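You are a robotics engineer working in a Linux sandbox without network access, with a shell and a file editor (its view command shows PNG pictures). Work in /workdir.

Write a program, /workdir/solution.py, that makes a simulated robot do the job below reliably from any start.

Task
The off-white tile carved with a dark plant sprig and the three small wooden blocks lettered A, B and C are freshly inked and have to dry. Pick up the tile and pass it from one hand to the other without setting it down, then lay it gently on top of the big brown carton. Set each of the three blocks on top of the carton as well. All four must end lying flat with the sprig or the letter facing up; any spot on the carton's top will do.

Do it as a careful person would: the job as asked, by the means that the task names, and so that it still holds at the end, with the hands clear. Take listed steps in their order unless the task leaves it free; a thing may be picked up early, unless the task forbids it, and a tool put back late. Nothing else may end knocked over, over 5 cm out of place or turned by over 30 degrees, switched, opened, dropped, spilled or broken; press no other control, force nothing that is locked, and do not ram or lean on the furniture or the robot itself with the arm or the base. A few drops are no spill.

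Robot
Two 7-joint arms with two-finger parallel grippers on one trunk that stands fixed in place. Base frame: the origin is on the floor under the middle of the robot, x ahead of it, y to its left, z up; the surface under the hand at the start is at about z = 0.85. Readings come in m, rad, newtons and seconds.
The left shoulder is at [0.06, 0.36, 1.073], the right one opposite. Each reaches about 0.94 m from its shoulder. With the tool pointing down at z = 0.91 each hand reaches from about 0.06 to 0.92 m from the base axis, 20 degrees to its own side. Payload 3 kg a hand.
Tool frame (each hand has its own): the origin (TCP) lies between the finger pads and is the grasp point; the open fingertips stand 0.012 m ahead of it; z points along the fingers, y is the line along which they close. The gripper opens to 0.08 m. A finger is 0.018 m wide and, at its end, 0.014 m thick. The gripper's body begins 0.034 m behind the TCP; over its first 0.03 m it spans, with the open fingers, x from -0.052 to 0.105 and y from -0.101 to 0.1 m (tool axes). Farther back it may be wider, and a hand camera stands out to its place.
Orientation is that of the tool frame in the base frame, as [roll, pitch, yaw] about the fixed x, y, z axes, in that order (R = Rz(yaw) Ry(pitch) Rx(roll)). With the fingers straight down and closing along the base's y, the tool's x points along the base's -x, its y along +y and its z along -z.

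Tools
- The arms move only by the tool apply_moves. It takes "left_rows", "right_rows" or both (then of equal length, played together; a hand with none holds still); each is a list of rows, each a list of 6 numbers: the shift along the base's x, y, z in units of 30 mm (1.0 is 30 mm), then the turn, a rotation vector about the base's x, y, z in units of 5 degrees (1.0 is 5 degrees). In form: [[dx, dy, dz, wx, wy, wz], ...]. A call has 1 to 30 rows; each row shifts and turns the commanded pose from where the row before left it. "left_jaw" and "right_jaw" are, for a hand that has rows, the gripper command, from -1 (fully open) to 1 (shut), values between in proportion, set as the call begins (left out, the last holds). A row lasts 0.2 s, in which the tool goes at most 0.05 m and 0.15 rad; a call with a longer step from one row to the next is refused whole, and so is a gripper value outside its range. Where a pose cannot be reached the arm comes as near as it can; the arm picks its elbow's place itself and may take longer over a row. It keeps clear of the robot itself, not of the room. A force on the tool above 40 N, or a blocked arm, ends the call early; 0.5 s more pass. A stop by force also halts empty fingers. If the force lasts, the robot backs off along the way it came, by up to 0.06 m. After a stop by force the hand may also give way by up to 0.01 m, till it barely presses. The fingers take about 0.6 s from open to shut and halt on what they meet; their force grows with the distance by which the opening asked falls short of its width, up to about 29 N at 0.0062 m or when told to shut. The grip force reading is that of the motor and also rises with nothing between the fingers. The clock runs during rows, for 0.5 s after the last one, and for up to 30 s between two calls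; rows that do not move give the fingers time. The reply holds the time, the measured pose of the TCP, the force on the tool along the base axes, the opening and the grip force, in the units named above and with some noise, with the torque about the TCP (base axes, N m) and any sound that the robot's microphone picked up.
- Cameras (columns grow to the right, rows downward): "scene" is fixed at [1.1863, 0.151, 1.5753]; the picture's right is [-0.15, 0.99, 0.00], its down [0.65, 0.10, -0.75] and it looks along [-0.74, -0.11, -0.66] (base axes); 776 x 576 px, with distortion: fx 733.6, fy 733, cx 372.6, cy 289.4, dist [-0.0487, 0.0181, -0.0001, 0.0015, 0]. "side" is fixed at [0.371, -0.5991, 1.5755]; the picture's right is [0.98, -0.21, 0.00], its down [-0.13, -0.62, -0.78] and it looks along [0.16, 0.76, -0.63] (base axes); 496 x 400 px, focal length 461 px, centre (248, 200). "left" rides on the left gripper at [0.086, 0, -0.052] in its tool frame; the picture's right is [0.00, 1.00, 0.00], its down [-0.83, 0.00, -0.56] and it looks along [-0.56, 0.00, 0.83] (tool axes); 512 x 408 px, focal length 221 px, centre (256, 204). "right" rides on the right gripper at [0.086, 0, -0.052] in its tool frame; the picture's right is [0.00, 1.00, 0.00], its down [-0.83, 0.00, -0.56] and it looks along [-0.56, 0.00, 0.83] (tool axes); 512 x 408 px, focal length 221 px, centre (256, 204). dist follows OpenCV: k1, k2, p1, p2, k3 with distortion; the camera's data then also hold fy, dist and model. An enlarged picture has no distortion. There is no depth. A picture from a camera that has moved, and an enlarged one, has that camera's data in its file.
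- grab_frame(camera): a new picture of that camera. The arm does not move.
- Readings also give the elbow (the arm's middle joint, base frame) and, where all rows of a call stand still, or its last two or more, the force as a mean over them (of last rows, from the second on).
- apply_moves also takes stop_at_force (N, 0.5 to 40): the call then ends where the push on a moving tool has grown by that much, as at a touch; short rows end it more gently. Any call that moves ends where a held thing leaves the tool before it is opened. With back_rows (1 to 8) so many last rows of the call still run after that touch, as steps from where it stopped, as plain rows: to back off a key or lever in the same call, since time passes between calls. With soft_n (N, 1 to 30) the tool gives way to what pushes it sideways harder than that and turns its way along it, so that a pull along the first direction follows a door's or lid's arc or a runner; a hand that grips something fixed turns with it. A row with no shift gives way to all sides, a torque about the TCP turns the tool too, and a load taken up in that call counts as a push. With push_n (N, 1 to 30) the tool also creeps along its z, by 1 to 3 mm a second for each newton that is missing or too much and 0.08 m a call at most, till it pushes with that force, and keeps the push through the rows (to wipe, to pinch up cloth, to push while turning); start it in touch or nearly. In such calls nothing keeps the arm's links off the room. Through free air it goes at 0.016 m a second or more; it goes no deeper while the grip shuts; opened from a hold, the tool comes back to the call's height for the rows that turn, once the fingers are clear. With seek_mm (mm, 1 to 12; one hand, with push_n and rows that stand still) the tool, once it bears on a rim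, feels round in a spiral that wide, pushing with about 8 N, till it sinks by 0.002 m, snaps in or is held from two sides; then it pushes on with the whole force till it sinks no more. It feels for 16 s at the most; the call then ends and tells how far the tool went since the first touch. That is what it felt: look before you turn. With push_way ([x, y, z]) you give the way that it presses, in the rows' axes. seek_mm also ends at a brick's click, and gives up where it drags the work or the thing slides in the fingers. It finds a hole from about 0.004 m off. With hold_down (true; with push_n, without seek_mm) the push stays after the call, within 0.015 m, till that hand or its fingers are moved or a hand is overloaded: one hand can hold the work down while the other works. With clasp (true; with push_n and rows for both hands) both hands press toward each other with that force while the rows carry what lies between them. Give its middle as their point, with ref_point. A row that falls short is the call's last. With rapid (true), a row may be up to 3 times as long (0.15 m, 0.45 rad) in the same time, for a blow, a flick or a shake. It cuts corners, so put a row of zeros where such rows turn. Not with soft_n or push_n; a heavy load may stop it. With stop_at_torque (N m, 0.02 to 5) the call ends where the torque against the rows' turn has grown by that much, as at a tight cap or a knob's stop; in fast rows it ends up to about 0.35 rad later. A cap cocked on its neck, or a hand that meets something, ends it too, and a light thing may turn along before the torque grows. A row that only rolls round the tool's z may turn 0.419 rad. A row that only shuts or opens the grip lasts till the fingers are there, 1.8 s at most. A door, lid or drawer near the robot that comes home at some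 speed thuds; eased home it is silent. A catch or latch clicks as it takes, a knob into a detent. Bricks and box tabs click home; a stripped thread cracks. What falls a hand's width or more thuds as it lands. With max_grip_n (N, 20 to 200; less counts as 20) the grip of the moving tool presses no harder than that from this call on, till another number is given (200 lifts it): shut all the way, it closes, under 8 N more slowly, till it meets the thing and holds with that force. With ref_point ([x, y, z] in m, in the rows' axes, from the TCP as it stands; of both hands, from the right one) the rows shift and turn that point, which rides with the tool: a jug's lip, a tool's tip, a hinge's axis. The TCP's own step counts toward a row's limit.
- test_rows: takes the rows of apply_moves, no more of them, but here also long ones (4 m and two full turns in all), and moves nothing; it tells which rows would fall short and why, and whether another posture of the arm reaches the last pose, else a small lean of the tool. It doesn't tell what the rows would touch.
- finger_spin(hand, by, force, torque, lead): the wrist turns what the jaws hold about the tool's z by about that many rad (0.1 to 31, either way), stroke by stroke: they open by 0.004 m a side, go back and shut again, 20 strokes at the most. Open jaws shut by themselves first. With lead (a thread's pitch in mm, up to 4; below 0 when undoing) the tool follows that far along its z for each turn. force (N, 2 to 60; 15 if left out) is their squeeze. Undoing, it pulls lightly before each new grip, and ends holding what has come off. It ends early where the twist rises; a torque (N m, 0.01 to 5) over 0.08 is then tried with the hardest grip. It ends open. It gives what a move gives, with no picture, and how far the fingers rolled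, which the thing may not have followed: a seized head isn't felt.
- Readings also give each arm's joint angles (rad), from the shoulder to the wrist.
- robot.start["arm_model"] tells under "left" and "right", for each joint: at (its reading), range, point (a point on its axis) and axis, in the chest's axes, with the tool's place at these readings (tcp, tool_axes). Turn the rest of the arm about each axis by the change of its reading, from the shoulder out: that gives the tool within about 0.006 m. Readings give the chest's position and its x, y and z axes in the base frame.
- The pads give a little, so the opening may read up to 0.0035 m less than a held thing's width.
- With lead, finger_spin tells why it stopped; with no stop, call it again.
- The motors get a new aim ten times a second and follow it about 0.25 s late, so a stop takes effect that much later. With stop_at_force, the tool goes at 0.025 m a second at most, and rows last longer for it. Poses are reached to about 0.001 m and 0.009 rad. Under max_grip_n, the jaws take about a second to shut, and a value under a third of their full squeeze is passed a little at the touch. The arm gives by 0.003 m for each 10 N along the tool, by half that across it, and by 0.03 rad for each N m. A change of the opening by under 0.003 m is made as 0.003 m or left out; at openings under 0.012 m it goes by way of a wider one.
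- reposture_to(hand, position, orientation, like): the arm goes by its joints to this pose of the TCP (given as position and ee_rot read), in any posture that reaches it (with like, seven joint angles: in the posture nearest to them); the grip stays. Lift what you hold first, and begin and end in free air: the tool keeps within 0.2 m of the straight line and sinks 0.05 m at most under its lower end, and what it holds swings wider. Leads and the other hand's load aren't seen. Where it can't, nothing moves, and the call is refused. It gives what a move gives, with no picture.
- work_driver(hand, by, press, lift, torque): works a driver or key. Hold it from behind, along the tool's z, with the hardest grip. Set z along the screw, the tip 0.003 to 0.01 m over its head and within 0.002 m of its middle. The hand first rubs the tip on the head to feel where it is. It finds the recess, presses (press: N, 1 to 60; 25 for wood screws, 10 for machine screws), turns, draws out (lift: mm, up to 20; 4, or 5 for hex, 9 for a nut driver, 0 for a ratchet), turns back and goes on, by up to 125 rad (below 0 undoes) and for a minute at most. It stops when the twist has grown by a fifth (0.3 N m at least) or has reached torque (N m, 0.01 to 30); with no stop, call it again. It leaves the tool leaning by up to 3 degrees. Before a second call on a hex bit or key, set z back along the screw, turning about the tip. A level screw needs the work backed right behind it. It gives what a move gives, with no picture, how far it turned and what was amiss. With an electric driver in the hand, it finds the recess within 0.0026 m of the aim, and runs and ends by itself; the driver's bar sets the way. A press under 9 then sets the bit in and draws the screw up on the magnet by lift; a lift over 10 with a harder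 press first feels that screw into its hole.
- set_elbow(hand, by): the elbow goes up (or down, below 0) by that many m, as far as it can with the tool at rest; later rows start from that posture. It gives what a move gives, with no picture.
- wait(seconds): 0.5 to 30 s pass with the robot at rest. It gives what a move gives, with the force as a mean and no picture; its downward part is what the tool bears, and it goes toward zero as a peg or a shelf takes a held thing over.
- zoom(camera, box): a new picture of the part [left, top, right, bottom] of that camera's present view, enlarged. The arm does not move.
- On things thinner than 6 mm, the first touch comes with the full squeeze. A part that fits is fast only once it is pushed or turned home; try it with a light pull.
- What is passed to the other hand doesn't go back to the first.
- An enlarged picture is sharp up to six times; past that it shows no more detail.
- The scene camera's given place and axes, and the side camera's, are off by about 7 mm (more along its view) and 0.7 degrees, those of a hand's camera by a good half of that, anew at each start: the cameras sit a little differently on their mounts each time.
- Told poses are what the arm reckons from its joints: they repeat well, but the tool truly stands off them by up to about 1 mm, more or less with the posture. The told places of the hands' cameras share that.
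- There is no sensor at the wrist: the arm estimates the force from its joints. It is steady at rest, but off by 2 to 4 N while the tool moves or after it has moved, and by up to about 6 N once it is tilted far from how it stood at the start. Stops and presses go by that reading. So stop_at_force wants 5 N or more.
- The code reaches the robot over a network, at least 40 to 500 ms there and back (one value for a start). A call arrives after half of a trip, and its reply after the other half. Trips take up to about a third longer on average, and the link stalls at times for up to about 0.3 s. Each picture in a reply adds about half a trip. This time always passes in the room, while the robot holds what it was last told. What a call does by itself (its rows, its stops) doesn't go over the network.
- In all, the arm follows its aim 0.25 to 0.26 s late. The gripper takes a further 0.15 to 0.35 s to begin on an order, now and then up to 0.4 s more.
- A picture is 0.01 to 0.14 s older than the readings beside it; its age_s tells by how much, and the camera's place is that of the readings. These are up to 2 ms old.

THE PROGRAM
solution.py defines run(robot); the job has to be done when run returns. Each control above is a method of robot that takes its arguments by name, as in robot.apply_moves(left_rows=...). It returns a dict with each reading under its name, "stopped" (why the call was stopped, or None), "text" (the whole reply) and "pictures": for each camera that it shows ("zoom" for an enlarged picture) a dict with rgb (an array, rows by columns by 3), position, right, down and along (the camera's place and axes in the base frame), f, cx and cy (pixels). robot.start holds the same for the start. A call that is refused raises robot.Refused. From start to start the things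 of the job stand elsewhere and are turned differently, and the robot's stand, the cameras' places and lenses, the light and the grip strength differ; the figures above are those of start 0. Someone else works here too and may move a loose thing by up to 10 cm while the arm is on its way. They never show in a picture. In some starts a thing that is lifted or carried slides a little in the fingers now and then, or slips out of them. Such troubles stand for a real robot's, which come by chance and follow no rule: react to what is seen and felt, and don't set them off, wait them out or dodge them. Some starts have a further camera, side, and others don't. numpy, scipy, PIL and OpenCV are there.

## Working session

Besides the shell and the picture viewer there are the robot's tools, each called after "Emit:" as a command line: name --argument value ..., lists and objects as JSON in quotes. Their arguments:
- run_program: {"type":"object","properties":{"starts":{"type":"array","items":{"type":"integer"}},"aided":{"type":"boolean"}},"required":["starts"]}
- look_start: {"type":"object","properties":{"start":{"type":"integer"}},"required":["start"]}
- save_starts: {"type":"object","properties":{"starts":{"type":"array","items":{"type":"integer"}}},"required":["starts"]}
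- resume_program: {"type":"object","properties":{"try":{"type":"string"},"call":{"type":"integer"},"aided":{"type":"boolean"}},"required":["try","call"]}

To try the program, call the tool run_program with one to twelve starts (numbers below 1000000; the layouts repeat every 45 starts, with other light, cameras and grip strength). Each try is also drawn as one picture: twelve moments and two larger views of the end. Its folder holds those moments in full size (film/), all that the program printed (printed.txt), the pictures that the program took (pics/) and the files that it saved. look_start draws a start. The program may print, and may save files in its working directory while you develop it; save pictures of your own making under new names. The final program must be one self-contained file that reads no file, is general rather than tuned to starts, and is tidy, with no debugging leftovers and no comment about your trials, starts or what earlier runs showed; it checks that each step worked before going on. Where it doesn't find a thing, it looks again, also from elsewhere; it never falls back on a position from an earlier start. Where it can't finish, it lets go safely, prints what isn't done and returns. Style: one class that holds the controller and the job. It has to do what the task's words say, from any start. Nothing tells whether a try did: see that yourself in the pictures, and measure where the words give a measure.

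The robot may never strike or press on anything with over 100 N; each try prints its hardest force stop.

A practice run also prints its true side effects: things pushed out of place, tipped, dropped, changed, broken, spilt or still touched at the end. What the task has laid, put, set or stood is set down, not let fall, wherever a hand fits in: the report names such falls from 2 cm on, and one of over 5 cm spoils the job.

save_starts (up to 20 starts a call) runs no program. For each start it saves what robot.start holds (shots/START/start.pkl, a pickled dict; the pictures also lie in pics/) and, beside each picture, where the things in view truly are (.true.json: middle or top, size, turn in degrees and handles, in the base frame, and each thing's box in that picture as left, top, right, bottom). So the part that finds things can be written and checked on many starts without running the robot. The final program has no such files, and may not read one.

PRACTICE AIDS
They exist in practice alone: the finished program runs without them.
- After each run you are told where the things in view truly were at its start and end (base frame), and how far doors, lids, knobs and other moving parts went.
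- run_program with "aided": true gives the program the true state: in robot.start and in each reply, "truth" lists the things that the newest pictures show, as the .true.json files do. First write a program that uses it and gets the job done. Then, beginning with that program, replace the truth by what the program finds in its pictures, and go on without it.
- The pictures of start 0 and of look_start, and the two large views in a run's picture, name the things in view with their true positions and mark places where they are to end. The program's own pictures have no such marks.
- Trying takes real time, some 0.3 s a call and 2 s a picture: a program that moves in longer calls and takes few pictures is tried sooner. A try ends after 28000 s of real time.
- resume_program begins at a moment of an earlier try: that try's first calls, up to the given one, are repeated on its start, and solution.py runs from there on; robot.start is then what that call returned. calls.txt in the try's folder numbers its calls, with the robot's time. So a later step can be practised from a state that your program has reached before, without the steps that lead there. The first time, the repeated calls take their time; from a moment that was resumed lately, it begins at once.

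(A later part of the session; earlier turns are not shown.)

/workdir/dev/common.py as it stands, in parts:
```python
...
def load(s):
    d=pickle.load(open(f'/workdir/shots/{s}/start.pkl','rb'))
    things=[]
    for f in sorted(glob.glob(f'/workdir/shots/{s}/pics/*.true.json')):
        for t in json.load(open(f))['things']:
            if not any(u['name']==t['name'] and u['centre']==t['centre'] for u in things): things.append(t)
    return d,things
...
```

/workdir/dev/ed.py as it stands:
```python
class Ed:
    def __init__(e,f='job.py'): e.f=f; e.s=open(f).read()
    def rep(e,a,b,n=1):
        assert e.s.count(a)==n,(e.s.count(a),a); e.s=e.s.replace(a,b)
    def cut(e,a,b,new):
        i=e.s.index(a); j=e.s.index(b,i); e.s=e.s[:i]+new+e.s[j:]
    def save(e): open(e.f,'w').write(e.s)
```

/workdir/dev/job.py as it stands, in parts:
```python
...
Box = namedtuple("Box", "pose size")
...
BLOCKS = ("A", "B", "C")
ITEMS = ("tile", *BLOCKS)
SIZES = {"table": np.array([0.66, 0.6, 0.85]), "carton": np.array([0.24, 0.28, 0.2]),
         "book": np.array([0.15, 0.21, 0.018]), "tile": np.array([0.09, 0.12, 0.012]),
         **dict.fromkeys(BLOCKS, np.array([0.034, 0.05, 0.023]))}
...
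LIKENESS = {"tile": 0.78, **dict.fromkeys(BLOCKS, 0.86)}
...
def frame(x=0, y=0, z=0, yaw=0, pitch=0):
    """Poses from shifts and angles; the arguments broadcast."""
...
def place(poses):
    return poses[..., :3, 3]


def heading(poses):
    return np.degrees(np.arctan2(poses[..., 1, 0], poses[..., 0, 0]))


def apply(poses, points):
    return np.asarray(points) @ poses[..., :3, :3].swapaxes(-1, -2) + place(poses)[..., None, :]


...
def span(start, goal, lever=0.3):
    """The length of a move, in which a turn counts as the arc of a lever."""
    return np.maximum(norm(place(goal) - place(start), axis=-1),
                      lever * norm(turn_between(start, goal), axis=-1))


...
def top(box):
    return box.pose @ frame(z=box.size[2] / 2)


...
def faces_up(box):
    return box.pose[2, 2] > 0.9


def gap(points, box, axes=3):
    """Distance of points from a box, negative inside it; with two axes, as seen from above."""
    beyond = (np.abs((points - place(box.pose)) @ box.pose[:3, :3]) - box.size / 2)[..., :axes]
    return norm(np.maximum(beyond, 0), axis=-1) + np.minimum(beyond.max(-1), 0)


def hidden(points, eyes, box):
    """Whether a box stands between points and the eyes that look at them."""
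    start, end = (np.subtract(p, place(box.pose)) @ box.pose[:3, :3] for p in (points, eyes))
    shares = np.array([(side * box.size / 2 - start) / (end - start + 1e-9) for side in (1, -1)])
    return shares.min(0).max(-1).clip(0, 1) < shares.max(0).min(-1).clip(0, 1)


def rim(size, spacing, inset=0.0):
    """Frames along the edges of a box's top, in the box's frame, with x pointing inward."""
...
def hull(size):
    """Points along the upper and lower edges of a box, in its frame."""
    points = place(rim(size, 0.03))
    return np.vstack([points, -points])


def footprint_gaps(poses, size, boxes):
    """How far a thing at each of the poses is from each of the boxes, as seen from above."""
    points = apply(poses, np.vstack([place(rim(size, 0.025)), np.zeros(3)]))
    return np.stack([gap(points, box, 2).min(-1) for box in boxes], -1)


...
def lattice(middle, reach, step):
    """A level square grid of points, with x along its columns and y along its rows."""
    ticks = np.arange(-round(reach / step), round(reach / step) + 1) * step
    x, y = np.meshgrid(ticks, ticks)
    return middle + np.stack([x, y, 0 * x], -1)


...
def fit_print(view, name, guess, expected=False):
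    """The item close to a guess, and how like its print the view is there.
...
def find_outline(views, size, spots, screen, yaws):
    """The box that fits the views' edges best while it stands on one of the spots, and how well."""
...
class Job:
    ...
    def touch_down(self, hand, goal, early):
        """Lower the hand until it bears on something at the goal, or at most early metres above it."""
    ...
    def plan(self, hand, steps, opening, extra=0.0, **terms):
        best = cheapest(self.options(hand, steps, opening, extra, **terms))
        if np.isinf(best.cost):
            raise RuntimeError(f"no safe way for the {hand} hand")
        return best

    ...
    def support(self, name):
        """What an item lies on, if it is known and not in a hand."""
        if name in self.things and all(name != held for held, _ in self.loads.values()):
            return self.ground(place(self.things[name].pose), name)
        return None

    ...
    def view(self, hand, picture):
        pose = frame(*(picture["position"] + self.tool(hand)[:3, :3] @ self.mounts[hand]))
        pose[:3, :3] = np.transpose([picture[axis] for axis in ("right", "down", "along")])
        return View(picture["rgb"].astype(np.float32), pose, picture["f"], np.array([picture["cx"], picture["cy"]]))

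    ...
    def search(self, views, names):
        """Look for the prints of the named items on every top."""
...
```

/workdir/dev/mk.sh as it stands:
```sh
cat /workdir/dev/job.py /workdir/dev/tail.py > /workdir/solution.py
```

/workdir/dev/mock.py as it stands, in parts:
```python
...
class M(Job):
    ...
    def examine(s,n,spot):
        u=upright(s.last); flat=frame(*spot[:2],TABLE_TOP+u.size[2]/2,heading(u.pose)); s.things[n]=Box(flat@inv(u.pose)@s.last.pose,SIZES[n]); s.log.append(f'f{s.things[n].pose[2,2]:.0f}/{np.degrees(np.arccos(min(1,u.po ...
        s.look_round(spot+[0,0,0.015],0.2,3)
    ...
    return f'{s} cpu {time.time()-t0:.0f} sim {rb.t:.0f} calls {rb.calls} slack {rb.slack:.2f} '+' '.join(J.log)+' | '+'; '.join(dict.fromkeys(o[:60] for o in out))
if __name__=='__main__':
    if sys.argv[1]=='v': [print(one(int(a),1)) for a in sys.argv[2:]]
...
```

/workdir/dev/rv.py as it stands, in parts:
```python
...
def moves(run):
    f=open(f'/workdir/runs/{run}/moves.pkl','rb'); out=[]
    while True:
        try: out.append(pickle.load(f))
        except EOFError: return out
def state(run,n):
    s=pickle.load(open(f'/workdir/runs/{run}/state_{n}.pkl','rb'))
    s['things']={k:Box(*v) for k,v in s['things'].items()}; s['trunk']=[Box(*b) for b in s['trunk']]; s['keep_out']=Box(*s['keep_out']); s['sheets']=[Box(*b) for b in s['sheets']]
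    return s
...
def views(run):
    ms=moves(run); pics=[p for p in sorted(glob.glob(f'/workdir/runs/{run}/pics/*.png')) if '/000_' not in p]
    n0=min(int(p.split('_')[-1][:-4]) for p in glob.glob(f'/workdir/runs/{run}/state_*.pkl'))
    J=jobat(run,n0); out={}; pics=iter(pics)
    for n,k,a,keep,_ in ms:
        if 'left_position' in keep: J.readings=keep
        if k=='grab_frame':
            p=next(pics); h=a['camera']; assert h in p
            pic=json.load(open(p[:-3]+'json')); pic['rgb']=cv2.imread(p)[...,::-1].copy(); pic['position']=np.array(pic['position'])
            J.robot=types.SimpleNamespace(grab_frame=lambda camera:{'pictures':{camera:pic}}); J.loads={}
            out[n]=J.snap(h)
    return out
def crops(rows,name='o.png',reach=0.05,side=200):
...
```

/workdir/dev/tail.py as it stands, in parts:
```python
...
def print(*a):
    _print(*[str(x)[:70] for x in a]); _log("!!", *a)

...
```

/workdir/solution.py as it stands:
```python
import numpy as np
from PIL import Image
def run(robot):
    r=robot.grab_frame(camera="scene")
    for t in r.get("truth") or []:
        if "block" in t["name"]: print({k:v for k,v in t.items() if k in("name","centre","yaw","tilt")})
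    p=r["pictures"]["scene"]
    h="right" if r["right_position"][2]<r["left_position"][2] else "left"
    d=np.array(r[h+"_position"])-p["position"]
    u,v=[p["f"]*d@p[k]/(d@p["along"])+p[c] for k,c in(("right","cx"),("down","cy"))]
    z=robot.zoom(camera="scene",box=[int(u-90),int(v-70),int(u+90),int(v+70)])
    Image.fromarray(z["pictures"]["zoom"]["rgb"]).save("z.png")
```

```bash
cd /workdir/dev; cat > /tmp/e.py <<'E'
from ed import Ed
e=Ed()
e.rep('''def hull(size):
    """Points along the upper and lower edges of a box, in its frame."""
    points = place(rim(size, 0.03))
''','''def hull(size, spacing=0.03):
    """Points along the upper and lower edges of a box, in its frame."""
    points = place(rim(size, spacing))
''')
e.rep('''    points = apply(poses, np.vstack([place(rim(size, 0.025)), np.zeros(3)]))
    return np.stack([gap(points, box, 2).min(-1) for box in boxes], -1)
''','''    points = apply(poses, np.vstack([place(rim(size, 0.025)), np.zeros(3)]))
    corners = [apply(inv(poses) @ box.pose, place(rim(box.size, np.inf))) for box in boxes]
    return np.minimum(np.stack([gap(points, box, 2).min(-1) for box in boxes], -1),
                      gap(np.stack(corners, -3), Box(np.eye(4), size), 2).min(-1))
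''')
e.rep("points = apply(tools @ hold, hull(SIZES[name]))\n        free","points = apply(tools @ hold, hull(SIZES[name], 0.008))\n        free")
e.rep("self.touch_down(hand, plan.steps[1], 0.015)","self.touch_down(hand, plan.steps[1], 0.019)")
e.save()
E
PYTHONPATH=. python /tmp/e.py; python -c "
from job import *
print(place(rim(SIZES['A'],np.inf)))
print(footprint_gaps(frame([0.77],-0.223,0,-150),SIZES['A'],[Box(frame(0.802,-0.265,0,91),SIZES['A'])]), footprint_gaps(frame(0.77,-0.223,0,-150),SIZES['A'],[Box(frame(0.802,-0.265,0,91),SIZES['A'])]*2))"
grep -n "" ../runs/027_start227/debug.txt | sed -n '75,175p' | grep -v "stop_at_force': 10" | cut -c1-260
```

```text
[[-0.017  -0.025   0.0115]
 [ 0.017  -0.025   0.0115]
 [ 0.017   0.025   0.0115]
 [-0.017   0.025   0.0115]]
[[0.00038429]] [0.00038429 0.00038429]
75:    trace@88 17 fit=0.87
77:    notice tile (0.7326,-0.1308,1.0560,-32.0) d=2 L=0.93
78:  (call 91)
79:[208] move_block []
80:    notice C unseen; A unseen; B unseen
81:!! Trouble: C doesn't show where it was
82:[221] survey []
83:    carton (0.7818,-0.1468,0.9500,-81.6); book (0.3984,-0.1843,0.8590,-0.1); table (0.6192,-0.0048,0.4250,0.1); tile (0.7403,-0.1437,1.0560,-29.9); A (0.5730,0.2465,0.8615,50.9); B (0.5888,0.1082,0.8615,-9.1); C (0.4123,0.2297,0.8615,-85.9)
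84:  (call 106)
85:[238] move_block []
86:    notice C (0.4151,0.2339,0.8615,-84.6) d=5 L=0.97; A (0.5755,0.2497,0.8615,51.2) d=4 L=0.98; B unseen
88:    left {} open=0 -> w=0.0334 at [0.4149 0.2334 0.868 ] F=[-0.7 -0.7  2.5] stop=
89:[259] set_block ['left']
90:    left {'stop_at_force': 6} open=None -> w=0.0336 at [ 0.6615 -0.0884  1.0681] F=[-0.4 -0.3  1.9] stop=stopped in row 13 (left hand): the force on the tool changed by as muc
91:    left {} open=0.0554 -> w=0.0557 at [ 0.6615 -0.0884  1.0682] F=[-0.5 -0.7  0.9] stop=
92:    notice C (0.6622,-0.0896,1.0615,178.0) d=2 L=0.94
93:  (call 119)
94:[275] move_block []
95:    notice B (0.5909,0.1130,0.8615,-10.2) d=5 L=0.97; A (0.5767,0.2518,0.8615,50.1) d=2 L=0.95
97:    right {} open=0 -> w=0.0338 at [0.5905 0.1129 0.867 ] F=[1.  0.7 0.9] stop=
98:[295] set_block ['right']
99:    SLIP 127 right [ 6.110e-01 -1.000e-03  1.125e+00] [-3.14  0.   -2.15] stopped in row 14 (r of 27 [ 0.24 -0.68 -0.03  0.    0.   -0.94]
100:!! Trouble: B slipped out of the right hand
101:[302] survey []
102:    carton (0.7828,-0.1472,0.9500,-82.0); book (0.3995,-0.1845,0.8590,-0.1); table (0.6192,-0.0048,0.4250,0.1); tile (0.7431,-0.1446,1.0560,-30.7); A (0.5728,0.2463,0.8615,51.1); B (0.7267,-0.2265,1.0615,102.4); C (0.6634,-0.0908,1.0615,176.8)
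103:  (call 139)
104:[319] move_block []
105:    notice B unseen; A unseen
106:!! Trouble: B doesn't show where it was
107:[336] survey []
108:[354] examine ['B']
109:!! B doesn't lie with its print up
110:    carton (0.7822,-0.1468,0.9500,-81.7); book (0.3989,-0.1841,0.8590,-0.1); table (0.6192,-0.0048,0.4250,0.1); tile (0.7439,-0.1458,1.0560,-29.8); A (0.5729,0.2464,0.8615,50.8); C (0.6630,-0.0907,1.0615,177.9); B (0.6050,0.0323,0.8670,125.6)
111:  (call 158)
112:[387] move_block []
113:    trace@160 None fit=0.00
114:    notice A (0.5742,0.2501,0.8615,51.1) d=4 L=0.98; B unseen
116:    left {} open=0 -> w=0.0336 at [0.5784 0.2459 0.8674] F=[-1.5  2.8  1.7] stop=
117:[404] set_block ['left']
118:    SLIP 166 left [0.578 0.186 1.019] [ 3.14 -0.52  2.46] stopped in row 4 (le of 30 [-0.   -0.    0.76  0.   -0.   -0.  ]
119:!! Trouble: A slipped out of the left hand
120:[410] survey []
121:[428] examine ['A']
122:!! A doesn't lie with its print up
123:    carton (0.7826,-0.1470,0.9500,-81.9); book (0.3989,-0.1845,0.8590,-0.1); table (0.6192,-0.0048,0.4250,0.1); tile (0.7437,-0.1445,1.0560,-30.9); B (0.7269,-0.2265,1.0615,103.0); C (0.6631,-0.0908,1.0615,177.4); A (0.6519,0.1213,0.8615,-135.9)
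124:  (call 185)
125:[463] move_block []
126:[463] swing ['left']
127:    left {} open=0.08 -> w=0.0797 at [0.3557 0.3801 1.3337] F=[-0.6  0.2  0.4] stop=
128:    trace@190 None fit=0.00
129:    notice B unseen; A unseen
131:    right {} open=0 -> w=0.0000 at [ 0.7277 -0.2269  1.0671] F=[-0.2  0.5  1.7] stop=
132:    right {} open=0.07 -> w=0.0698 at [ 0.7277 -0.2269  1.0671] F=[-0.2  0.5  1.7] stop=
133:!! Trouble: the right hand didn't get hold of B
134:[487] survey []
135:[505] examine ['A']
136:!! A doesn't lie with its print up
137:    carton (0.7822,-0.1466,0.9500,-81.8); book (0.3985,-0.1838,0.8590,0.1); table (0.6192,-0.0048,0.4250,0.1); tile (0.7440,-0.1452,1.0560,-30.5); B (0.7264,-0.2266,1.0615,103.1); C (0.6687,-0.0963,1.0615,178.6); A (0.6516,0.1214,0.8615,-135.4)
138:  (call 212)
139:[540] move_block []
140:    trace@215 None fit=0.00
141:    notice B unseen; A unseen
143:    right {} open=0 -> w=0.0000 at [ 0.7265 -0.2268  1.0671] F=[0.6 0.8 1.5] stop=
144:    right {} open=0.07 -> w=0.0704 at [ 0.7265 -0.2268  1.0671] F=[0.5 0.7 1.7] stop=
145:!! Trouble: the right hand didn't get hold of B
146:[562] survey []
147:[579] examine ['A']
148:!! A doesn't lie with its print up
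149:[612] examine ['B']
150:!! B doesn't lie with its print up
151:    carton (0.7826,-0.1470,0.9500,-81.8); book (0.3986,-0.1841,0.8590,-0.1); table (0.6192,-0.0048,0.4250,0.1); tile (0.7442,-0.1446,1.0560,-31.3); C (0.6687,-0.0959,1.0615,176.5); A (0.6519,0.1214,0.8615,-135.6); B (0.6055,0.0326,0.8670,125.3)
152:  (call 244)
153:[636] move_block []
154:    trace@246 1 fit=0.76
155:    trace@246 1 fit=0.80
156:    notice B (0.6051,0.0329,0.8670,124.8) d=1 L=0.31; A (0.6520,0.1228,0.8615,-135.8) d=1 L=0.30
158:    left {} open=0 -> w=0.0496 at [0.6031 0.0357 0.873 ] F=[-0.8 -1.2  0.6] stop=
159:[656] set_block ['left']
160:    left {'stop_at_force': 6} open=None -> w=0.0496 at [0.4368 0.0155 0.873 ] F=[-0.1  0.7  2.3] stop=stopped in row 13 (left hand): the force on the tool changed by as muc
161:    left {} open=0.0716 -> w=0.0715 at [0.4368 0.0155 0.873 ] F=[0.2 0.7 1.9] stop=
162:[670] examine ['B']
163:!! B doesn't lie with its print up
164:  (call 261)
165:[681] move_block []
166:    trace@263 2 fit=0.67
167:    trace@263 None fit=0.00
168:    notice B (0.4411,0.0162,0.8670,1.5) d=2 L=0.13; A unseen
170:    left {} open=0 -> w=0.0496 at [0.4498 0.0153 0.8724] F=[1.3 3.6 2. ] stop=
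171:[704] set_block ['left']
172:    left {'stop_at_force': 6} open=None -> w=0.0496 at [0.4353 0.0557 0.8764] F=[ 1.  -1.3  1.2] stop=stopped in row 11 (left hand): the force on the tool changed by as muc
173:    left {} open=0.0716 -> w=0.0715 at [0.4361 0.0557 0.8765] F=[ 0.5 -0.6  0.7] stop=
174:    notice B (0.4435,0.0551,0.8615,-0.7) d=5 L=0.96
175:  (call 273)
```

```bash
cd /workdir/dev; cat > t48.py <<'E'
from rv import *
import sys,re
from multiprocessing import Pool
def one(d):
    run=d.split('/')[-1]; out=[]
    try: V=views(run); ms=moves(run)
    except Exception as e: return out
    L=open(d+'/debug.txt').read().split('\n')
    for i,l in enumerate(L):
        if l.startswith('    carton (') and 'table' in l and i+1<len(L) and '(call' in L[i+1]:
            n=int(re.search(r'call (\d+)',L[i+1]).group(1))
            S=state(run,n)['things']
            # overview frames of this survey
            t0=[int(re.match(r'\[(\d+)\]',m).group(1)) for m in L[:i] if '] survey' in m][-1]
            tt=0; ns=[]
            for m in ms:
                tt=m[3].get('time',tt)
                if m[1]=='grab_frame' and tt>=t0-0.5 and m[0]<=n: ns.append(m[0])
            vs=[V[k] for k in ns[:5]]
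            for name in ITEMS:
                if name in S and faces_up(S[name]):
                    b=S[name]; ls=[]
                    for v in vs:
                        if hidden(place(top(b)),place(v.pose),S['carton']): continue
                        x,lk=fit_print(v,name,b)
                        if lk>0.75: ls.append((round(lk,2),round(1000*span(x.pose,b.pose,0.03))))
                    fit=max(find_outline([v],b.size,lattice(place(b.pose)-[0,0,b.size[2]/2],0.006,0.003).reshape(-1,3),S['carton'],heading(b.pose)+np.array([-8,0,8]))[1] for v in vs)
                    out.append((run,n,name,round(place(b.pose)[2],2),round(fit,2),ls))
    return out
if __name__=='__main__':
    R=sum(Pool(8).map(one,sorted(glob.glob('/workdir/runs/02[347]_start*'))),[])
    pickle.dump(R,open('t48.pkl','wb')); print(len(R))
    for r in sorted(R,key=lambda r:r[4])[:25]: print(*r)
    print()
    for r in [r for r in R if len(r[5])<2][:30]: print(*r)
E
nproc; time python t48.py
```

```text
2
432
023_start200 122 tile 0.86 0.18 []
027_start227 212 B 1.06 0.4 [(np.float64(0.81), 11), (np.float64(0.89), 0)]
027_start227 139 B 1.06 0.41 [(np.float64(0.82), 11), (np.float64(0.9), 0)]
027_start227 185 B 1.06 0.42 [(np.float64(0.81), 10), (np.float64(0.9), 0)]
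024_start223 228 B 1.06 0.5 [(np.float64(0.97), 0), (np.float64(0.95), 1)]
024_start216 130 A 1.06 0.52 [(np.float64(0.97), 0), (np.float64(0.95), 2)]
027_start232 279 C 1.06 0.52 [(np.float64(0.97), 0), (np.float64(0.96), 2)]
027_start232 254 C 1.06 0.53 [(np.float64(0.97), 0), (np.float64(0.96), 3)]
024_start223 209 B 1.06 0.54 [(np.float64(0.98), 0), (np.float64(0.96), 1)]
027_start225 237 C 0.86 0.54 [(np.float64(0.75), 5)]
027_start229 104 C 1.06 0.54 [(np.float64(0.98), 0), (np.float64(0.96), 1)]
023_start200 122 B 1.06 0.55 [(np.float64(0.98), 0), (np.float64(0.96), 2)]
024_start194 107 C 1.06 0.55 [(np.float64(0.86), 6)]
024_start224 259 C 1.06 0.55 [(np.float64(0.96), 0), (np.float64(0.95), 1)]
024_start224 285 C 1.06 0.55 [(np.float64(0.97), 0), (np.float64(0.96), 1)]
027_start225 206 C 0.86 0.55 [(np.float64(0.75), 4)]
027_start229 133 C 1.06 0.55 [(np.float64(0.98), 0), (np.float64(0.98), 0)]
023_start193 124 A 1.06 0.57 [(np.float64(0.97), 0), (np.float64(0.96), 1)]
023_start200 135 B 1.06 0.57 [(np.float64(0.98), 6), (np.float64(0.98), 0), (np.float64(0.96), 1)]
024_start223 209 A 1.06 0.57 [(np.float64(0.98), 6), (np.float64(0.96), 6), (np.float64(0.94), 0)]
024_start223 228 A 1.06 0.57 [(np.float64(0.98), 6), (np.float64(0.97), 6), (np.float64(0.94), 0)]
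024_start224 336 B 1.06 0.57 [(np.float64(0.97), 0), (np.float64(0.97), 1)]
024_start224 336 C 1.06 0.57 [(np.float64(0.97), 0), (np.float64(0.96), 1)]
024_start224 361 B 1.06 0.57 [(np.float64(0.98), 0), (np.float64(0.97), 1)]
024_start224 361 C 1.06 0.57 [(np.float64(0.97), 0), (np.float64(0.94), 1)]

023_start196 84 tile 1.06 0.75 [(np.float64(0.95), 0)]
023_start200 122 tile 0.86 0.18 []
023_start200 122 A 1.06 0.61 []
023_start200 135 A 1.06 0.79 [(np.float64(0.98), 0)]
024_start194 107 C 1.06 0.55 [(np.float64(0.86), 6)]
024_start220 207 tile 1.06 0.75 []
027_start225 169 C 0.86 0.57 []
027_start225 206 C 0.86 0.55 [(np.float64(0.75), 4)]
027_start225 237 C 0.86 0.54 [(np.float64(0.75), 5)]
real	2m6.467s
user	3m35.077s
sys	0m24.849s
```

```bash
cd /workdir/dev; python - <<'E'
import pickle,numpy as np
R=pickle.load(open('t48.pkl','rb'))
for kind in ('tile','blk'):
    v=sorted((float(max(l for l,_ in r[5])),r[0][-3:],r[2]) for r in R if r[5] and (r[2]=='tile')==(kind=='tile'))
    print(kind,len(v),v[:14])
# tile on the carton: per view likeness, offset
print([[(float(a),b) for a,b in r[5]] for r in R if r[2]=='tile' and r[3]>1][:14])
E
```

```text
tile 110 [(0.9, '206', 'tile'), (0.91, '206', 'tile'), (0.91, '206', 'tile'), (0.91, '225', 'tile'), (0.92, '193', 'tile'), (0.92, '194', 'tile'), (0.92, '206', 'tile'), (0.92, '206', 'tile'), (0.92, '206', 'tile'), (0.92, '220', 'tile'), (0.92, '221', 'tile'), (0.92, '221', 'tile'), (0.92, '225', 'tile'), (0.92, '230', 'tile')]
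blk 318 [(0.75, '225', 'C'), (0.75, '225', 'C'), (0.86, '194', 'C'), (0.89, '227', 'B'), (0.9, '227', 'B'), (0.9, '227', 'B'), (0.92, '206', 'C'), (0.92, '206', 'C'), (0.93, '206', 'C'), (0.93, '206', 'C'), (0.93, '206', 'C'), (0.93, '220', 'C'), (0.93, '220', 'C'), (0.93, '220', 'C')]
[[(0.92, 9), (0.92, 10), (0.95, 0)], [(0.92, 9), (0.92, 10), (0.95, 0)], [(0.92, 9), (0.92, 9), (0.95, 0)], [(0.94, 0), (0.92, 1)], [(0.94, 0), (0.93, 1)], [(0.94, 0), (0.92, 0), (0.94, 5)], [(0.94, 0), (0.93, 1), (0.95, 5)], [(0.94, 0), (0.92, 0), (0.94, 6)], [(0.94, 0), (0.92, 1)], [(0.94, 0), (0.93, 1)], [(0.95, 0)], [(0.95, 2), (0.94, 0)], [(0.93, 12), (0.93, 7), (0.92, 5)], [(0.93, 7), (0.91, 8), (0.94, 8)]]
```

```bash
cd /workdir/dev; python - <<'E'
from rv import *
run='027_start227'; V=views(run); S=state(run,139)['things']; b=S['B']; c=S['C']
ns=[n for n in V if 128<n<142]+[190]
print(ns,[round(fit_print(V[n],'B',b,True)[1],2) for n in ns])
crops([[(V[n],place(top(b)),n,b) for n in ns[-4:]],[(V[n],place(top(c)),n,c) for n in ns[-4:]]],reach=0.07)
E
```

```text
[131, 133, 135, 137, 139, 141, 190] [np.float64(0.75), np.float64(0.83), np.float64(-0.0), np.float64(-0.0), np.float64(-0.0), np.float64(0.33), np.float64(0.39)]
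```

View /workdir/dev/o.png

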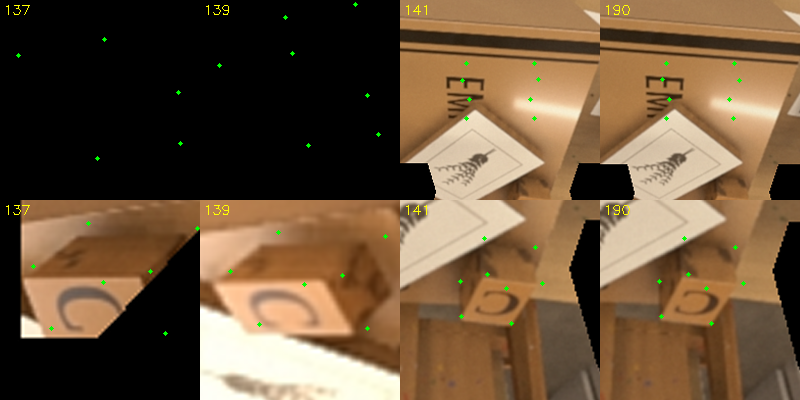

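```bash
cd /workdir/dev; cat > /tmp/e.py <<'E'
from ed import Ed
e=Ed()
e.rep('''                for view in views:
                    if best < LIKENESS[name] + 0.07:''','''                for view in sorted(views, key=lambda view: -steepness(view, top(box))):
                    if best < LIKENESS[name] + 0.07:''')
e.rep('''        """Look for the prints of the named items on every top."""''','''        """Look for the prints of the named items on every top, in the steepest views first."""''')
e.rep('''def letter_evidence(views, name, box):
    """How much the views speak for (positive) or against an item's print being where a box has it."""
    sights = [place(inv(top(box)) @ view.pose) for view in views]
    likeness = [fit_print(view, name, box, expected=True)[1] for view, sight in zip(views, sights) if sight[2] > 0.3 * norm(sight)]
''','''def steepness(view, face):
    """The sine of the angle at which a view looks onto a face."""
    sight = place(inv(face) @ view.pose)
    return sight[2] / norm(sight)


def letter_evidence(views, name, box):
    """How much the views speak for (positive) or against an item's print being where a box has it."""
    likeness = [fit_print(view, name, box, expected=True)[1] for view in views if steepness(view, top(box)) > 0.3]
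''')
e.rep('''        self.search(every, BLOCKS)
''','''        self.search(every, BLOCKS)
        for name in BLOCKS:
            if name not in self.placed and self.support(name) == "carton":
                self.doubt(name)  # it may be the carton's own lettering
''')
e.rep('''            self.examine(name, place(self.things.pop(name).pose) - [0, 0, SIZES[name][2] / 2])
''','''            self.doubt(name)
''')
e.rep('''    def enter(self, name, box, spare):''','''    def doubt(self, name):
        """Forget an item, and examine the place where it seemed to lie."""
        self.examine(name, place(self.things.pop(name).pose) - [0, 0, SIZES[name][2] / 2])

    def enter(self, name, box, spare):''')
e.save()
E
PYTHONPATH=. python /tmp/e.py; grep -l "tile slipped" ../runs/*/printed.txt; ls ../runs | grep -c start; grep -h "slipped" ../runs/0[12]*/printed.txt | sort | uniq -c; grep -n "def \|class " mock.py
```

```text
../runs/009_start97/printed.txt
96
      1 C slipped out of the left hand
      4 Trouble: A slipped out of the left hand
      9 Trouble: A slipped out of the right hand
      6 Trouble: B slipped out of the left hand
     18 Trouble: B slipped out of the right hand
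      9 Trouble: C slipped out of the left hand
     20 Trouble: C slipped out of the right hand
11:def WHY(hand,legs,leg,fine,slack,hit,names,q,model):
20:class Refused(Exception): pass
21:class Fake:
23:    def __init__(s,d): s.start=d; s.r={k:v for k,v in d.items() if k!='pictures'}; s.t=0; s.slack=9; s.calls=0
24:    def apply_moves(s,**k):
43:    def reposture_to(s,hand,position,orientation,like):
49:def truth(s):
62:class M(Job):
63:    def survey(s):
71:    def snap(s,h): s.robot.t+=0.5; return View(None,s.tool(h)@frame(*LENS),0,0)
72:    def notice(s,v,names): return list(names)
73:    def gauge(s,t): pass
74:    def trace(s,v,old): return old
75:    def swing(s,h,p): n=s.robot.calls; super().swing(h,p); s.log.append('~'+h[0]+('R' if p is s.resting[h] else '')+('!' if h in s.loads else '')+str(s.robot.calls-n))
76:    def release(s,h,o):
78:    def examine(s,n,spot):
81:    def check_carton(s,v): return v
82:    def touch_down(s,h,goal,early): s.move(h,[goal],0.01)
83:    def grip(s,h,n,w,w2): s.robot.inside[h]=w; super().grip(h,n,w,w2); s.log.append(f'{h[0]}:{n}'+(f'({heading(s.aims[h]@inv(LEVEL)):.0f})' if n=='tile' else ''))
84:    def push_tile_in(s):
87:    def approach(s,h,n,*a):
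90:    def lay_down(s,h,p): super().lay_down(h,p); s.log.append(f'lay({heading(s.aims[h]@inv(LEVEL)):.0f},{-s.margin("tile")*1000:.0f})')
91:    def push_tile(s):
96:    def set_block(s,h,lane):
100:def one(s,verbose=False):
```

```bash
cd /workdir/dev; cat ../runs/009_start97/printed.txt | head; sed -i 's/    def trace(s,v,old): return old/    def trace(s,v,old): return old\n    def recognise(s,v,n): return s.things[n]/' mock.py; grep -il "tile.*slip\|slip.*tile" ../runs/*/debug.txt ../runs/*/printed.txt | head; grep -L "All four" ../runs/0[12]*/printed.txt | wc -l; sh mk.sh
```

```text
Trouble: tile slipped out of the left hand
Trouble: no safe way for the left hand
Trouble: no safe way for the left hand
Trouble: no safe way for the left hand
Trouble: no safe way for the left hand
Trouble: no safe way for the left hand
Trouble: no safe way for the left hand
Trouble: no safe way for the left hand
Trouble: no safe way for the left hand
Trouble: no safe way for the left hand
../runs/009_start97/debug.txt
../runs/009_start97/printed.txt
27
```

Emit:
run_program --starts '[233,234,235,236,237,238,239,240,241,242,243,244]'

```text
start 233: the program ran to its end; ended at 261 s after 120 calls; force stops 0; side effects: none; picture: runs/030_start233/film.png
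truly, at the start (base frame, m): lino block middle [0.349, 0.048, 0.856], turned -25.0 degrees; stock carton middle [0.831, -0.167, 0.95], turned 79.0 degrees; type block middle [0.57, 0.075, 0.862], turned 79.0 degrees; type block middle [0.467, 0.126, 0.862], turned -31.0 degrees; type block middle [0.358, 0.253, 0.862], turned 149.0 degrees; etching paper middle [0.61, -0.16, 0.85], its own corners [[0.535, -0.255, 0.85], [0.685, -0.255, 0.85], [0.685, -0.065, 0.85], [0.535, -0.065, 0.85]], 100% lying open
truly, at the end (base frame, m): lino block middle [0.762, -0.114, 1.056], turned -12.0 degrees; stock carton middle [0.83, -0.169, 0.95], turned 79.0 degrees; type block middle [0.835, -0.17, 1.062], turned -120.0 degrees; type block middle [0.734, -0.227, 1.062], turned -90.0 degrees; type block middle [0.807, -0.241, 1.062], turned 90.0 degrees
truly, parts that move: paper table etching paper drawer slides from 0 (shut) to 381 (open) mm: 0 at the start, 0 to 0 on the way, 0 at the end; paper table blotters drawer slides from 0 (shut) to 381 (open) mm: 0 at the start, 0 to 0 on the way, 0 at the end; paper table white mounts drawer slides from 0 (shut) to 381 (open) mm: 0 at the start, 0 to 0 on the way, 0 at the end
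All four lie on the carton.

start 234: the program ran to its end; ended at 275 s after 113 calls; force stops 0; side effects: none; picture: runs/030_start234/film.png
truly, at the start (base frame, m): lino block middle [0.348, 0.046, 0.856], turned 132.0 degrees; stock carton middle [0.766, -0.151, 0.95], turned -175.0 degrees; type block middle [0.404, 0.198, 0.862], turned 113.0 degrees; type block middle [0.623, 0.103, 0.862], turned 21.0 degrees; type block middle [0.622, 0.281, 0.862], turned 175.0 degrees; etching paper middle [0.61, -0.16, 0.85], its own corners [[0.535, -0.255, 0.85], [0.685, -0.255, 0.85], [0.685, -0.065, 0.85], [0.535, -0.065, 0.85]], 100% lying open
truly, at the end (base frame, m): lino block middle [0.7, -0.093, 1.056], turned -176.0 degrees; stock carton middle [0.765, -0.151, 0.95], turned -175.0 degrees; type block middle [0.8, -0.079, 1.062], turned -29.0 degrees; type block middle [0.709, -0.221, 1.062], turned 0.0 degrees; type block middle [0.815, -0.212, 1.062], turned 150.0 degrees
truly, parts that move: paper table etching paper drawer slides from 0 (shut) to 381 (open) mm: 0 at the start, 0 to 0 on the way, 0 at the end; paper table blotters drawer slides from 0 (shut) to 381 (open) mm: 0 at the start, 0 to 0 on the way, 0 at the end; paper table white mounts drawer slides from 0 (shut) to 381 (open) mm: 0 at the start, 0 to 0 on the way, 0 at the end; easel ledge slides from 0 (shut) to 400 (open) mm: -0 at the start, -0 to -0 on the way, -0 at the end
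All four lie on the carton.

start 235: the program ran to its end; ended at 247 s after 111 calls; force stops 0; side effects: none; picture: runs/030_start235/film.png
truly, at the start (base frame, m): lino block middle [0.373, 0.067, 0.856], turned 85.0 degrees; stock carton middle [0.778, -0.164, 0.95], turned -71.0 degrees; type block middle [0.528, 0.111, 0.862], turned -8.0 degrees; type block middle [0.494, 0.018, 0.862], turned 86.0 degrees; type block middle [0.368, 0.218, 0.862], turned -162.0 degrees; edition book middle [0.4, -0.18, 0.859], turned 0.0 degrees; etching paper middle [0.42, -0.16, 0.85], its own corners [[0.345, -0.255, 0.85], [0.495, -0.255, 0.85], [0.495, -0.065, 0.85], [0.345, -0.065, 0.85]], 100% lying open; etching paper middle [0.61, -0.16, 0.85], its own corners [[0.535, -0.255, 0.85], [0.685, -0.255, 0.85], [0.685, -0.065, 0.85], [0.535, -0.065, 0.85]], 100% lying open
truly, at the end (base frame, m): lino block middle [0.702, -0.147, 1.056], turned -164.0 degrees; stock carton middle [0.778, -0.164, 0.95], turned -71.0 degrees; type block middle [0.799, -0.221, 1.062], turned -60.0 degrees; type block middle [0.734, -0.258, 1.062], turned 90.0 degrees; type block middle [0.801, -0.08, 1.062], turned -29.0 degrees
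truly, parts that move: paper table etching paper drawer slides from 0 (shut) to 381 (open) mm: 0 at the start, 0 to 0 on the way, 0 at the end; paper table blotters drawer slides from 0 (shut) to 381 (open) mm: 0 at the start, 0 to 0 on the way, 0 at the end; paper table white mounts drawer slides from 0 (shut) to 381 (open) mm: 0 at the start, 0 to 0 on the way, 0 at the end; paper table cream mounts drawer slides from 0 (shut) to 381 (open) mm: 0 at the start, 0 to 0 on the way, 0 at the end
All four lie on the carton.

start 236: the program ran to its end; ended at 284 s after 128 calls; force stops 0; side effects: none; picture: runs/030_start236/film.png
truly, at the start (base frame, m): lino block middle [0.408, 0.091, 0.856], turned 124.0 degrees; stock carton middle [0.769, -0.163, 0.95], turned -72.0 degrees; type block middle [0.594, 0.112, 0.862], turned -59.0 degrees; type block middle [0.563, 0.039, 0.862], turned -154.0 degrees; type block middle [0.355, 0.268, 0.862], turned 20.0 degrees; edition book middle [0.4, -0.18, 0.859], turned 0.0 degrees; etching paper middle [0.42, -0.16, 0.85], its own corners [[0.345, -0.255, 0.85], [0.495, -0.255, 0.85], [0.495, -0.065, 0.85], [0.345, -0.065, 0.85]], 100% lying open; etching paper middle [0.61, -0.16, 0.85], its own corners [[0.535, -0.255, 0.85], [0.685, -0.255, 0.85], [0.685, -0.065, 0.85], [0.535, -0.065, 0.85]], 100% lying open
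truly, at the end (base frame, m): lino block middle [0.679, -0.146, 1.056], turned -162.0 degrees; stock carton middle [0.769, -0.163, 0.95], turned -72.0 degrees; type block middle [0.687, -0.27, 1.062], turned -150.0 degrees; type block middle [0.765, -0.228, 1.062], turned 121.0 degrees; type block middle [0.788, -0.109, 1.062], turned 152.0 degrees
truly, parts that move: paper table etching paper drawer slides from 0 (shut) to 381 (open) mm: 0 at the start, 0 to 0 on the way, 0 at the end; paper table blotters drawer slides from 0 (shut) to 381 (open) mm: 0 at the start, 0 to 0 on the way, 0 at the end; paper table white mounts drawer slides from 0 (shut) to 381 (open) mm: 0 at the start, 0 to 0 on the way, 0 at the end; paper table cream mounts drawer slides from 0 (shut) to 381 (open) mm: 0 at the start, 0 to 0 on the way, 0 at the end
Trouble: B slipped out of the right hand
All four lie on the carton.

start 237: the program ran to its end; ended at 246 s after 122 calls; force stops 0; side effects: none; picture: runs/030_start237/film.png
truly, at the start (base frame, m): lino block middle [0.435, 0.083, 0.856], turned -16.0 degrees; stock carton middle [0.815, -0.165, 0.95], turned -1.0 degrees; type block middle [0.556, 0.079, 0.862], turned 97.0 degrees; type block middle [0.594, 0.001, 0.862], turned 60.0 degrees; type block middle [0.472, 0.256, 0.862], turned 36.0 degrees; edition book middle [0.45, -0.18, 0.859], turned 0.0 degrees; etching paper middle [0.47, -0.16, 0.85], its own corners [[0.395, -0.255, 0.85], [0.545, -0.255, 0.85], [0.545, -0.065, 0.85], [0.395, -0.065, 0.85]], 100% lying open; etching paper middle [0.66, -0.16, 0.85], its own corners [[0.585, -0.255, 0.85], [0.735, -0.255, 0.85], [0.735, -0.065, 0.85], [0.585, -0.065, 0.85]],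 100% lying open
truly, at the end (base frame, m): lino block middle [0.759, -0.093, 1.056], turned -6.0 degrees; stock carton middle [0.815, -0.165, 0.95], turned -1.0 degrees; type block middle [0.766, -0.234, 1.062], turned 91.0 degrees; type block middle [0.768, -0.189, 1.062], turned 90.0 degrees; type block middle [0.813, -0.277, 1.062], turned -90.0 degrees
truly, parts that move: paper table etching paper drawer slides from 0 (shut) to 381 (open) mm: 0 at the start, 0 to 0 on the way, 0 at the end; paper table blotters drawer slides from 0 (shut) to 381 (open) mm: 0 at the start, 0 to 0 on the way, 0 at the end; paper table white mounts drawer slides from 0 (shut) to 381 (open) mm: 0 at the start, 0 to 0 on the way, 0 at the end; paper table cream mounts drawer slides from 0 (shut) to 381 (open) mm: 0 at the start, 0 to 0 on the way, 0 at the end
Trouble: C slipped out of the right hand
All four lie on the carton.

start 238: the program ran to its end; ended at 219 s after 105 calls; force stops 0; side effects: none; picture: runs/030_start238/film.png
truly, at the start (base frame, m): lino block middle [0.371, 0.185, 0.856], turned 17.0 degrees; stock carton middle [0.728, -0.171, 0.95], turned 159.0 degrees; type block middle [0.449, 0.061, 0.862], turned -137.0 degrees; type block middle [0.611, 0.125, 0.862], turned 176.0 degrees; type block middle [0.475, 0.213, 0.862], turned 99.0 degrees; etching paper middle [0.61, -0.16, 0.85], its own corners [[0.535, -0.255, 0.85], [0.685, -0.255, 0.85], [0.685, -0.065, 0.85], [0.535, -0.065, 0.85]], 100% lying open; edition book middle [0.4, -0.18, 0.859], turned 0.0 degrees; etching paper middle [0.42, -0.16, 0.85], its own corners [[0.345, -0.255, 0.85], [0.495, -0.255, 0.85], [0.495, -0.065, 0.85], [0.345, -0.065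, 0.85]], 100% lying open
truly, at the end (base frame, m): lino block middle [0.724, -0.123, 1.056], turned 19.0 degrees; stock carton middle [0.728, -0.172, 0.95], turned 159.0 degrees; type block middle [0.683, -0.244, 1.062], turned -120.0 degrees; type block middle [0.763, -0.244, 1.062], turned 150.0 degrees; type block middle [0.633, -0.16, 1.062], turned 151.0 degrees
truly, parts that move: paper table etching paper drawer slides from 0 (shut) to 381 (open) mm: 0 at the start, 0 to 0 on the way, 0 at the end; paper table blotters drawer slides from 0 (shut) to 381 (open) mm: 0 at the start, 0 to 0 on the way, 0 at the end; paper table white mounts drawer slides from 0 (shut) to 381 (open) mm: 0 at the start, 0 to 0 on the way, 0 at the end
All four lie on the carton.

start 239: the program ran to its end; ended at 285 s after 130 calls; force stops 0; side effects: none; picture: runs/030_start239/film.png
truly, at the start (base frame, m): lino block middle [0.386, 0.05, 0.856], turned -90.0 degrees; stock carton middle [0.796, -0.148, 0.95], turned 105.0 degrees; type block middle [0.59, 0.276, 0.862], turned -148.0 degrees; type block middle [0.517, 0.082, 0.862], turned 108.0 degrees; type block middle [0.487, 0.26, 0.862], turned -166.0 degrees; edition book middle [0.4, -0.18, 0.859], turned 0.0 degrees; etching paper middle [0.42, -0.16, 0.85], its own corners [[0.345, -0.255, 0.85], [0.495, -0.255, 0.85], [0.495, -0.065, 0.85], [0.345, -0.065, 0.85]], 100% lying open; etching paper middle [0.61, -0.16, 0.85], its own corners [[0.535, -0.255, 0.85], [0.685, -0.255, 0.85], [0.685, -0.065, 0.85], [0.535, -0.065, 0.85]], 100% lying open
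truly, at the end (base frame, m): lino block middle [0.731, -0.13, 1.056], turned -1.0 degrees; stock carton middle [0.795, -0.148, 0.95], turned 105.0 degrees; type block middle [0.83, -0.186, 1.062], turned 180.0 degrees; type block middle [0.737, -0.239, 1.062], turned 90.0 degrees; type block middle [0.826, -0.062, 1.062], turned -29.0 degrees
truly, parts that move: paper table etching paper drawer slides from 0 (shut) to 381 (open) mm: 0 at the start, 0 to 0 on the way, 0 at the end; paper table blotters drawer slides from 0 (shut) to 381 (open) mm: 0 at the start, 0 to 0 on the way, 0 at the end; paper table white mounts drawer slides from 0 (shut) to 381 (open) mm: 0 at the start, 0 to 0 on the way, 0 at the end; paper table cream mounts drawer slides from 0 (shut) to 381 (open) mm: 0 at the start, 0 to 0 on the way, 0 at the end; easel ledge slides from 0 (shut) to 400 (open) mm: -0 at the start, -0 to -0 on the way, -0 at the end
Trouble: A doesn't show where it was
All four lie on the carton.

start 240: the program ran to its end; ended at 253 s after 105 calls; force stops 0; side effects: none; picture: runs/030_start240/film.png
truly, at the start (base frame, m): lino block middle [0.37, 0.138, 0.856], turned 15.0 degrees; stock carton middle [0.82, -0.15, 0.95], turned 90.0 degrees; type block middle [0.532, 0.056, 0.862], turned -103.0 degrees; type block middle [0.579, 0.126, 0.862], turned 117.0 degrees; type block middle [0.616, 0.023, 0.862], turned 173.0 degrees; etching paper middle [0.61, -0.16, 0.85], its own corners [[0.535, -0.255, 0.85], [0.685, -0.255, 0.85], [0.685, -0.065, 0.85], [0.535, -0.065, 0.85]], 100% lying open
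truly, at the end (base frame, m): lino block middle [0.8, -0.119, 1.056], turned 38.0 degrees; stock carton middle [0.819, -0.15, 0.95], turned 90.0 degrees; type block middle [0.741, -0.208, 1.062], turned -180.0 degrees; type block middle [0.711, -0.15, 1.062], turned 0.0 degrees; type block middle [0.859, -0.225, 1.062], turned -149.0 degrees
truly, parts that move: paper table etching paper drawer slides from 0 (shut) to 381 (open) mm: 0 at the start, 0 to 0 on the way, 0 at the end; paper table blotters drawer slides from 0 (shut) to 381 (open) mm: 0 at the start, 0 to 0 on the way, 0 at the end; paper table white mounts drawer slides from 0 (shut) to 381 (open) mm: 0 at the start, 0 to 0 on the way, 0 at the end
All four lie on the carton.

start 241: the program ran to its end; ended at 263 s after 119 calls; force stops 0; side effects: none; picture: runs/030_start241/film.png
truly, at the start (base frame, m): lino block middle [0.406, 0.081, 0.856], turned -36.0 degrees; stock carton middle [0.851, -0.163, 0.95], turned 171.0 degrees; type block middle [0.632, 0.142, 0.862], turned 96.0 degrees; type block middle [0.412, 0.221, 0.862], turned 154.0 degrees; type block middle [0.56, 0.149, 0.862], turned -84.0 degrees; etching paper middle [0.61, -0.16, 0.85], its own corners [[0.535, -0.255, 0.85], [0.685, -0.255, 0.85], [0.685, -0.065, 0.85], [0.535, -0.065, 0.85]], 100% lying open; edition book middle [0.4, -0.18, 0.859], turned 0.0 degrees; etching paper middle [0.42, -0.16, 0.85], its own corners [[0.345, -0.255, 0.85], [0.495, -0.255, 0.85], [0.495, -0.065, 0.85], [0.345, -0.065, 0.85]], 100% lying open
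truly, at the end (base frame, m): lino block middle [0.807, -0.113, 1.056], turned 6.0 degrees; stock carton middle [0.851, -0.163, 0.95], turned 171.0 degrees; type block middle [0.908, -0.18, 1.062], turned 0.0 degrees; type block middle [0.793, -0.235, 1.062], turned 90.0 degrees; type block middle [0.865, -0.262, 1.062], turned -89.0 degrees
truly, parts that move: paper table etching paper drawer slides from 0 (shut) to 381 (open) mm: 0 at the start, 0 to 0 on the way, 0 at the end; paper table blotters drawer slides from 0 (shut) to 381 (open) mm: 0 at the start, 0 to 0 on the way, 0 at the end; paper table white mounts drawer slides from 0 (shut) to 381 (open) mm: 0 at the start, 0 to 0 on the way, 0 at the end; paper table cream mounts drawer slides from 0 (shut) to 381 (open) mm: 0 at the start, 0 to 0 on the way, 0 at the end
All four lie on the carton.

start 242: the program ran to its end; ended at 261 s after 130 calls; force stops 0; side effects: none; picture: runs/030_start242/film.png
truly, at the start (base frame, m): lino block middle [0.58, 0.177, 0.856], turned -47.0 degrees; stock carton middle [0.706, -0.298, 0.95], turned 141.0 degrees; type block middle [0.706, -0.039, 0.862], turned -168.0 degrees; type block middle [0.77, 0.219, 0.862], turned 105.0 degrees; type block middle [0.711, 0.151, 0.862], turned -41.0 degrees; etching paper middle [0.601, -0.191, 0.85], its own corners [[0.481, -0.205, 0.85], [0.587, -0.311, 0.85], [0.721, -0.176, 0.85], [0.615, -0.07, 0.85]], 100% lying open
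truly, at the end (base frame, m): lino block middle [0.722, -0.236, 1.056], turned 25.0 degrees; stock carton middle [0.707, -0.298, 0.95], turned 140.0 degrees; type block middle [0.7, -0.378, 1.062], turned 180.0 degrees; type block middle [0.609, -0.345, 1.062], turned 60.0 degrees; type block middle [0.628, -0.28, 1.062], turned -120.0 degrees
truly, parts that move: paper table etching paper drawer slides from 0 (shut) to 381 (open) mm: 0 at the start, 0 to 0 on the way, 0 at the end; paper table blotters drawer slides from 0 (shut) to 381 (open) mm: 0 at the start, 0 to 0 on the way, 0 at the end; paper table white mounts drawer slides from 0 (shut) to 381 (open) mm: 0 at the start, 0 to 0 on the way, 0 at the end; easel ledge slides from 0 (shut) to 400 (open) mm: -0 at the start, -0 to -0 on the way, -0 at the end
All four lie on the carton.

start 243: the program ran to its end; ended at 466 s after 191 calls; force stops 0; side effects: none; picture: runs/030_start243/film.png
truly, at the start (base frame, m): lino block middle [0.345, 0.083, 0.856], turned 120.0 degrees; stock carton middle [0.824, -0.202, 0.95], turned -83.0 degrees; type block middle [0.576, 0.134, 0.862], turned 71.0 degrees; type block middle [0.527, -0.007, 0.862], turned -26.0 degrees; type block middle [0.415, 0.267, 0.862], turned 5.0 degrees; edition book middle [0.4, -0.18, 0.859], turned 0.0 degrees; etching paper middle [0.61, -0.16, 0.85], its own corners [[0.535, -0.255, 0.85], [0.685, -0.255, 0.85], [0.685, -0.065, 0.85], [0.535, -0.065, 0.85]], 100% lying open; etching paper middle [0.42, -0.16, 0.85], its own corners [[0.345, -0.255, 0.85], [0.495, -0.255, 0.85], [0.495, -0.065, 0.85], [0.345, -0.065, 0.85]], 100% lying open
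truly, at the end (base frame, m): lino block middle [0.744, -0.165, 1.056], turned -174.0 degrees; stock carton middle [0.823, -0.201, 0.95], turned -83.0 degrees; type block middle [0.806, -0.28, 1.062], turned 0.0 degrees; type block middle [0.752, -0.283, 1.062], turned -90.0 degrees; type block middle [0.857, -0.211, 1.062], turned 90.0 degrees
truly, parts that move: paper table etching paper drawer slides from 0 (shut) to 381 (open) mm: 0 at the start, 0 to 0 on the way, 0 at the end; paper table blotters drawer slides from 0 (shut) to 381 (open) mm: 0 at the start, 0 to 0 on the way, 0 at the end; paper table white mounts drawer slides from 0 (shut) to 381 (open) mm: 0 at the start, 0 to 0 on the way, 0 at the end; easel ledge slides from 0 (shut) to 400 (open) mm: -0 at the start, -0 to -0 on the way, -0 at the end
Trouble: A slipped out of the right hand
Trouble: C slipped out of the right hand
C doesn't lie with its print up
Trouble: C slipped out of the left hand
C doesn't lie with its print up
Trouble: C slipped out of the left hand
All four lie on the carton.

start 244: the program ran to its end; ended at 382 s after 154 calls; force stops 0; side effects: none; picture: runs/030_start244/film.png
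truly, at the start (base frame, m): lino block middle [0.559, 0.108, 0.856], turned 104.0 degrees; stock carton middle [0.87, -0.171, 0.95], turned 73.0 degrees; type block middle [0.678, 0.045, 0.862], turned -153.0 degrees; type block middle [0.632, -0.023, 0.862], turned 83.0 degrees; type block middle [0.621, 0.251, 0.862], turned -66.0 degrees; edition book middle [0.45, -0.18, 0.859], turned 0.0 degrees; etching paper middle [0.66, -0.16, 0.85], its own corners [[0.585, -0.255, 0.85], [0.735, -0.255, 0.85], [0.735, -0.065, 0.85], [0.585, -0.065, 0.85]], 100% lying open; etching paper middle [0.47, -0.16, 0.85], its own corners [[0.395, -0.255, 0.85], [0.545, -0.255, 0.85], [0.545, -0.065, 0.85], [0.395, -0.065, 0.85]], 100% lying open
truly, at the end (base frame, m): lino block middle [0.819, -0.114, 1.056], turned 177.0 degrees; stock carton middle [0.869, -0.171, 0.95], turned 73.0 degrees; type block middle [0.856, -0.234, 1.062], turned -149.0 degrees; type block middle [0.767, -0.222, 1.062], turned 90.0 degrees; type block middle [0.915, -0.188, 1.062], turned -90.0 degrees
truly, parts that move: paper table etching paper drawer slides from 0 (shut) to 381 (open) mm: 0 at the start, 0 to 0 on the way, 0 at the end; paper table blotters drawer slides from 0 (shut) to 381 (open) mm: 0 at the start, 0 to 0 on the way, 0 at the end; paper table white mounts drawer slides from 0 (shut) to 381 (open) mm: 0 at the start, 0 to 0 on the way, 0 at the end; paper table cream mounts drawer slides from 0 (shut) to 381 (open) mm: 0 at the start, 0 to 0 on the way, 0 at the end; easel ledge slides from 0 (shut) to 400 (open) mm: -0 at the start, -0 to -0 on the way, -0 at the end
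Trouble: no safe way for the right hand
Trouble: the right hand didn't get hold of B
Trouble: A doesn't show where it was
All four lie on the carton.
```

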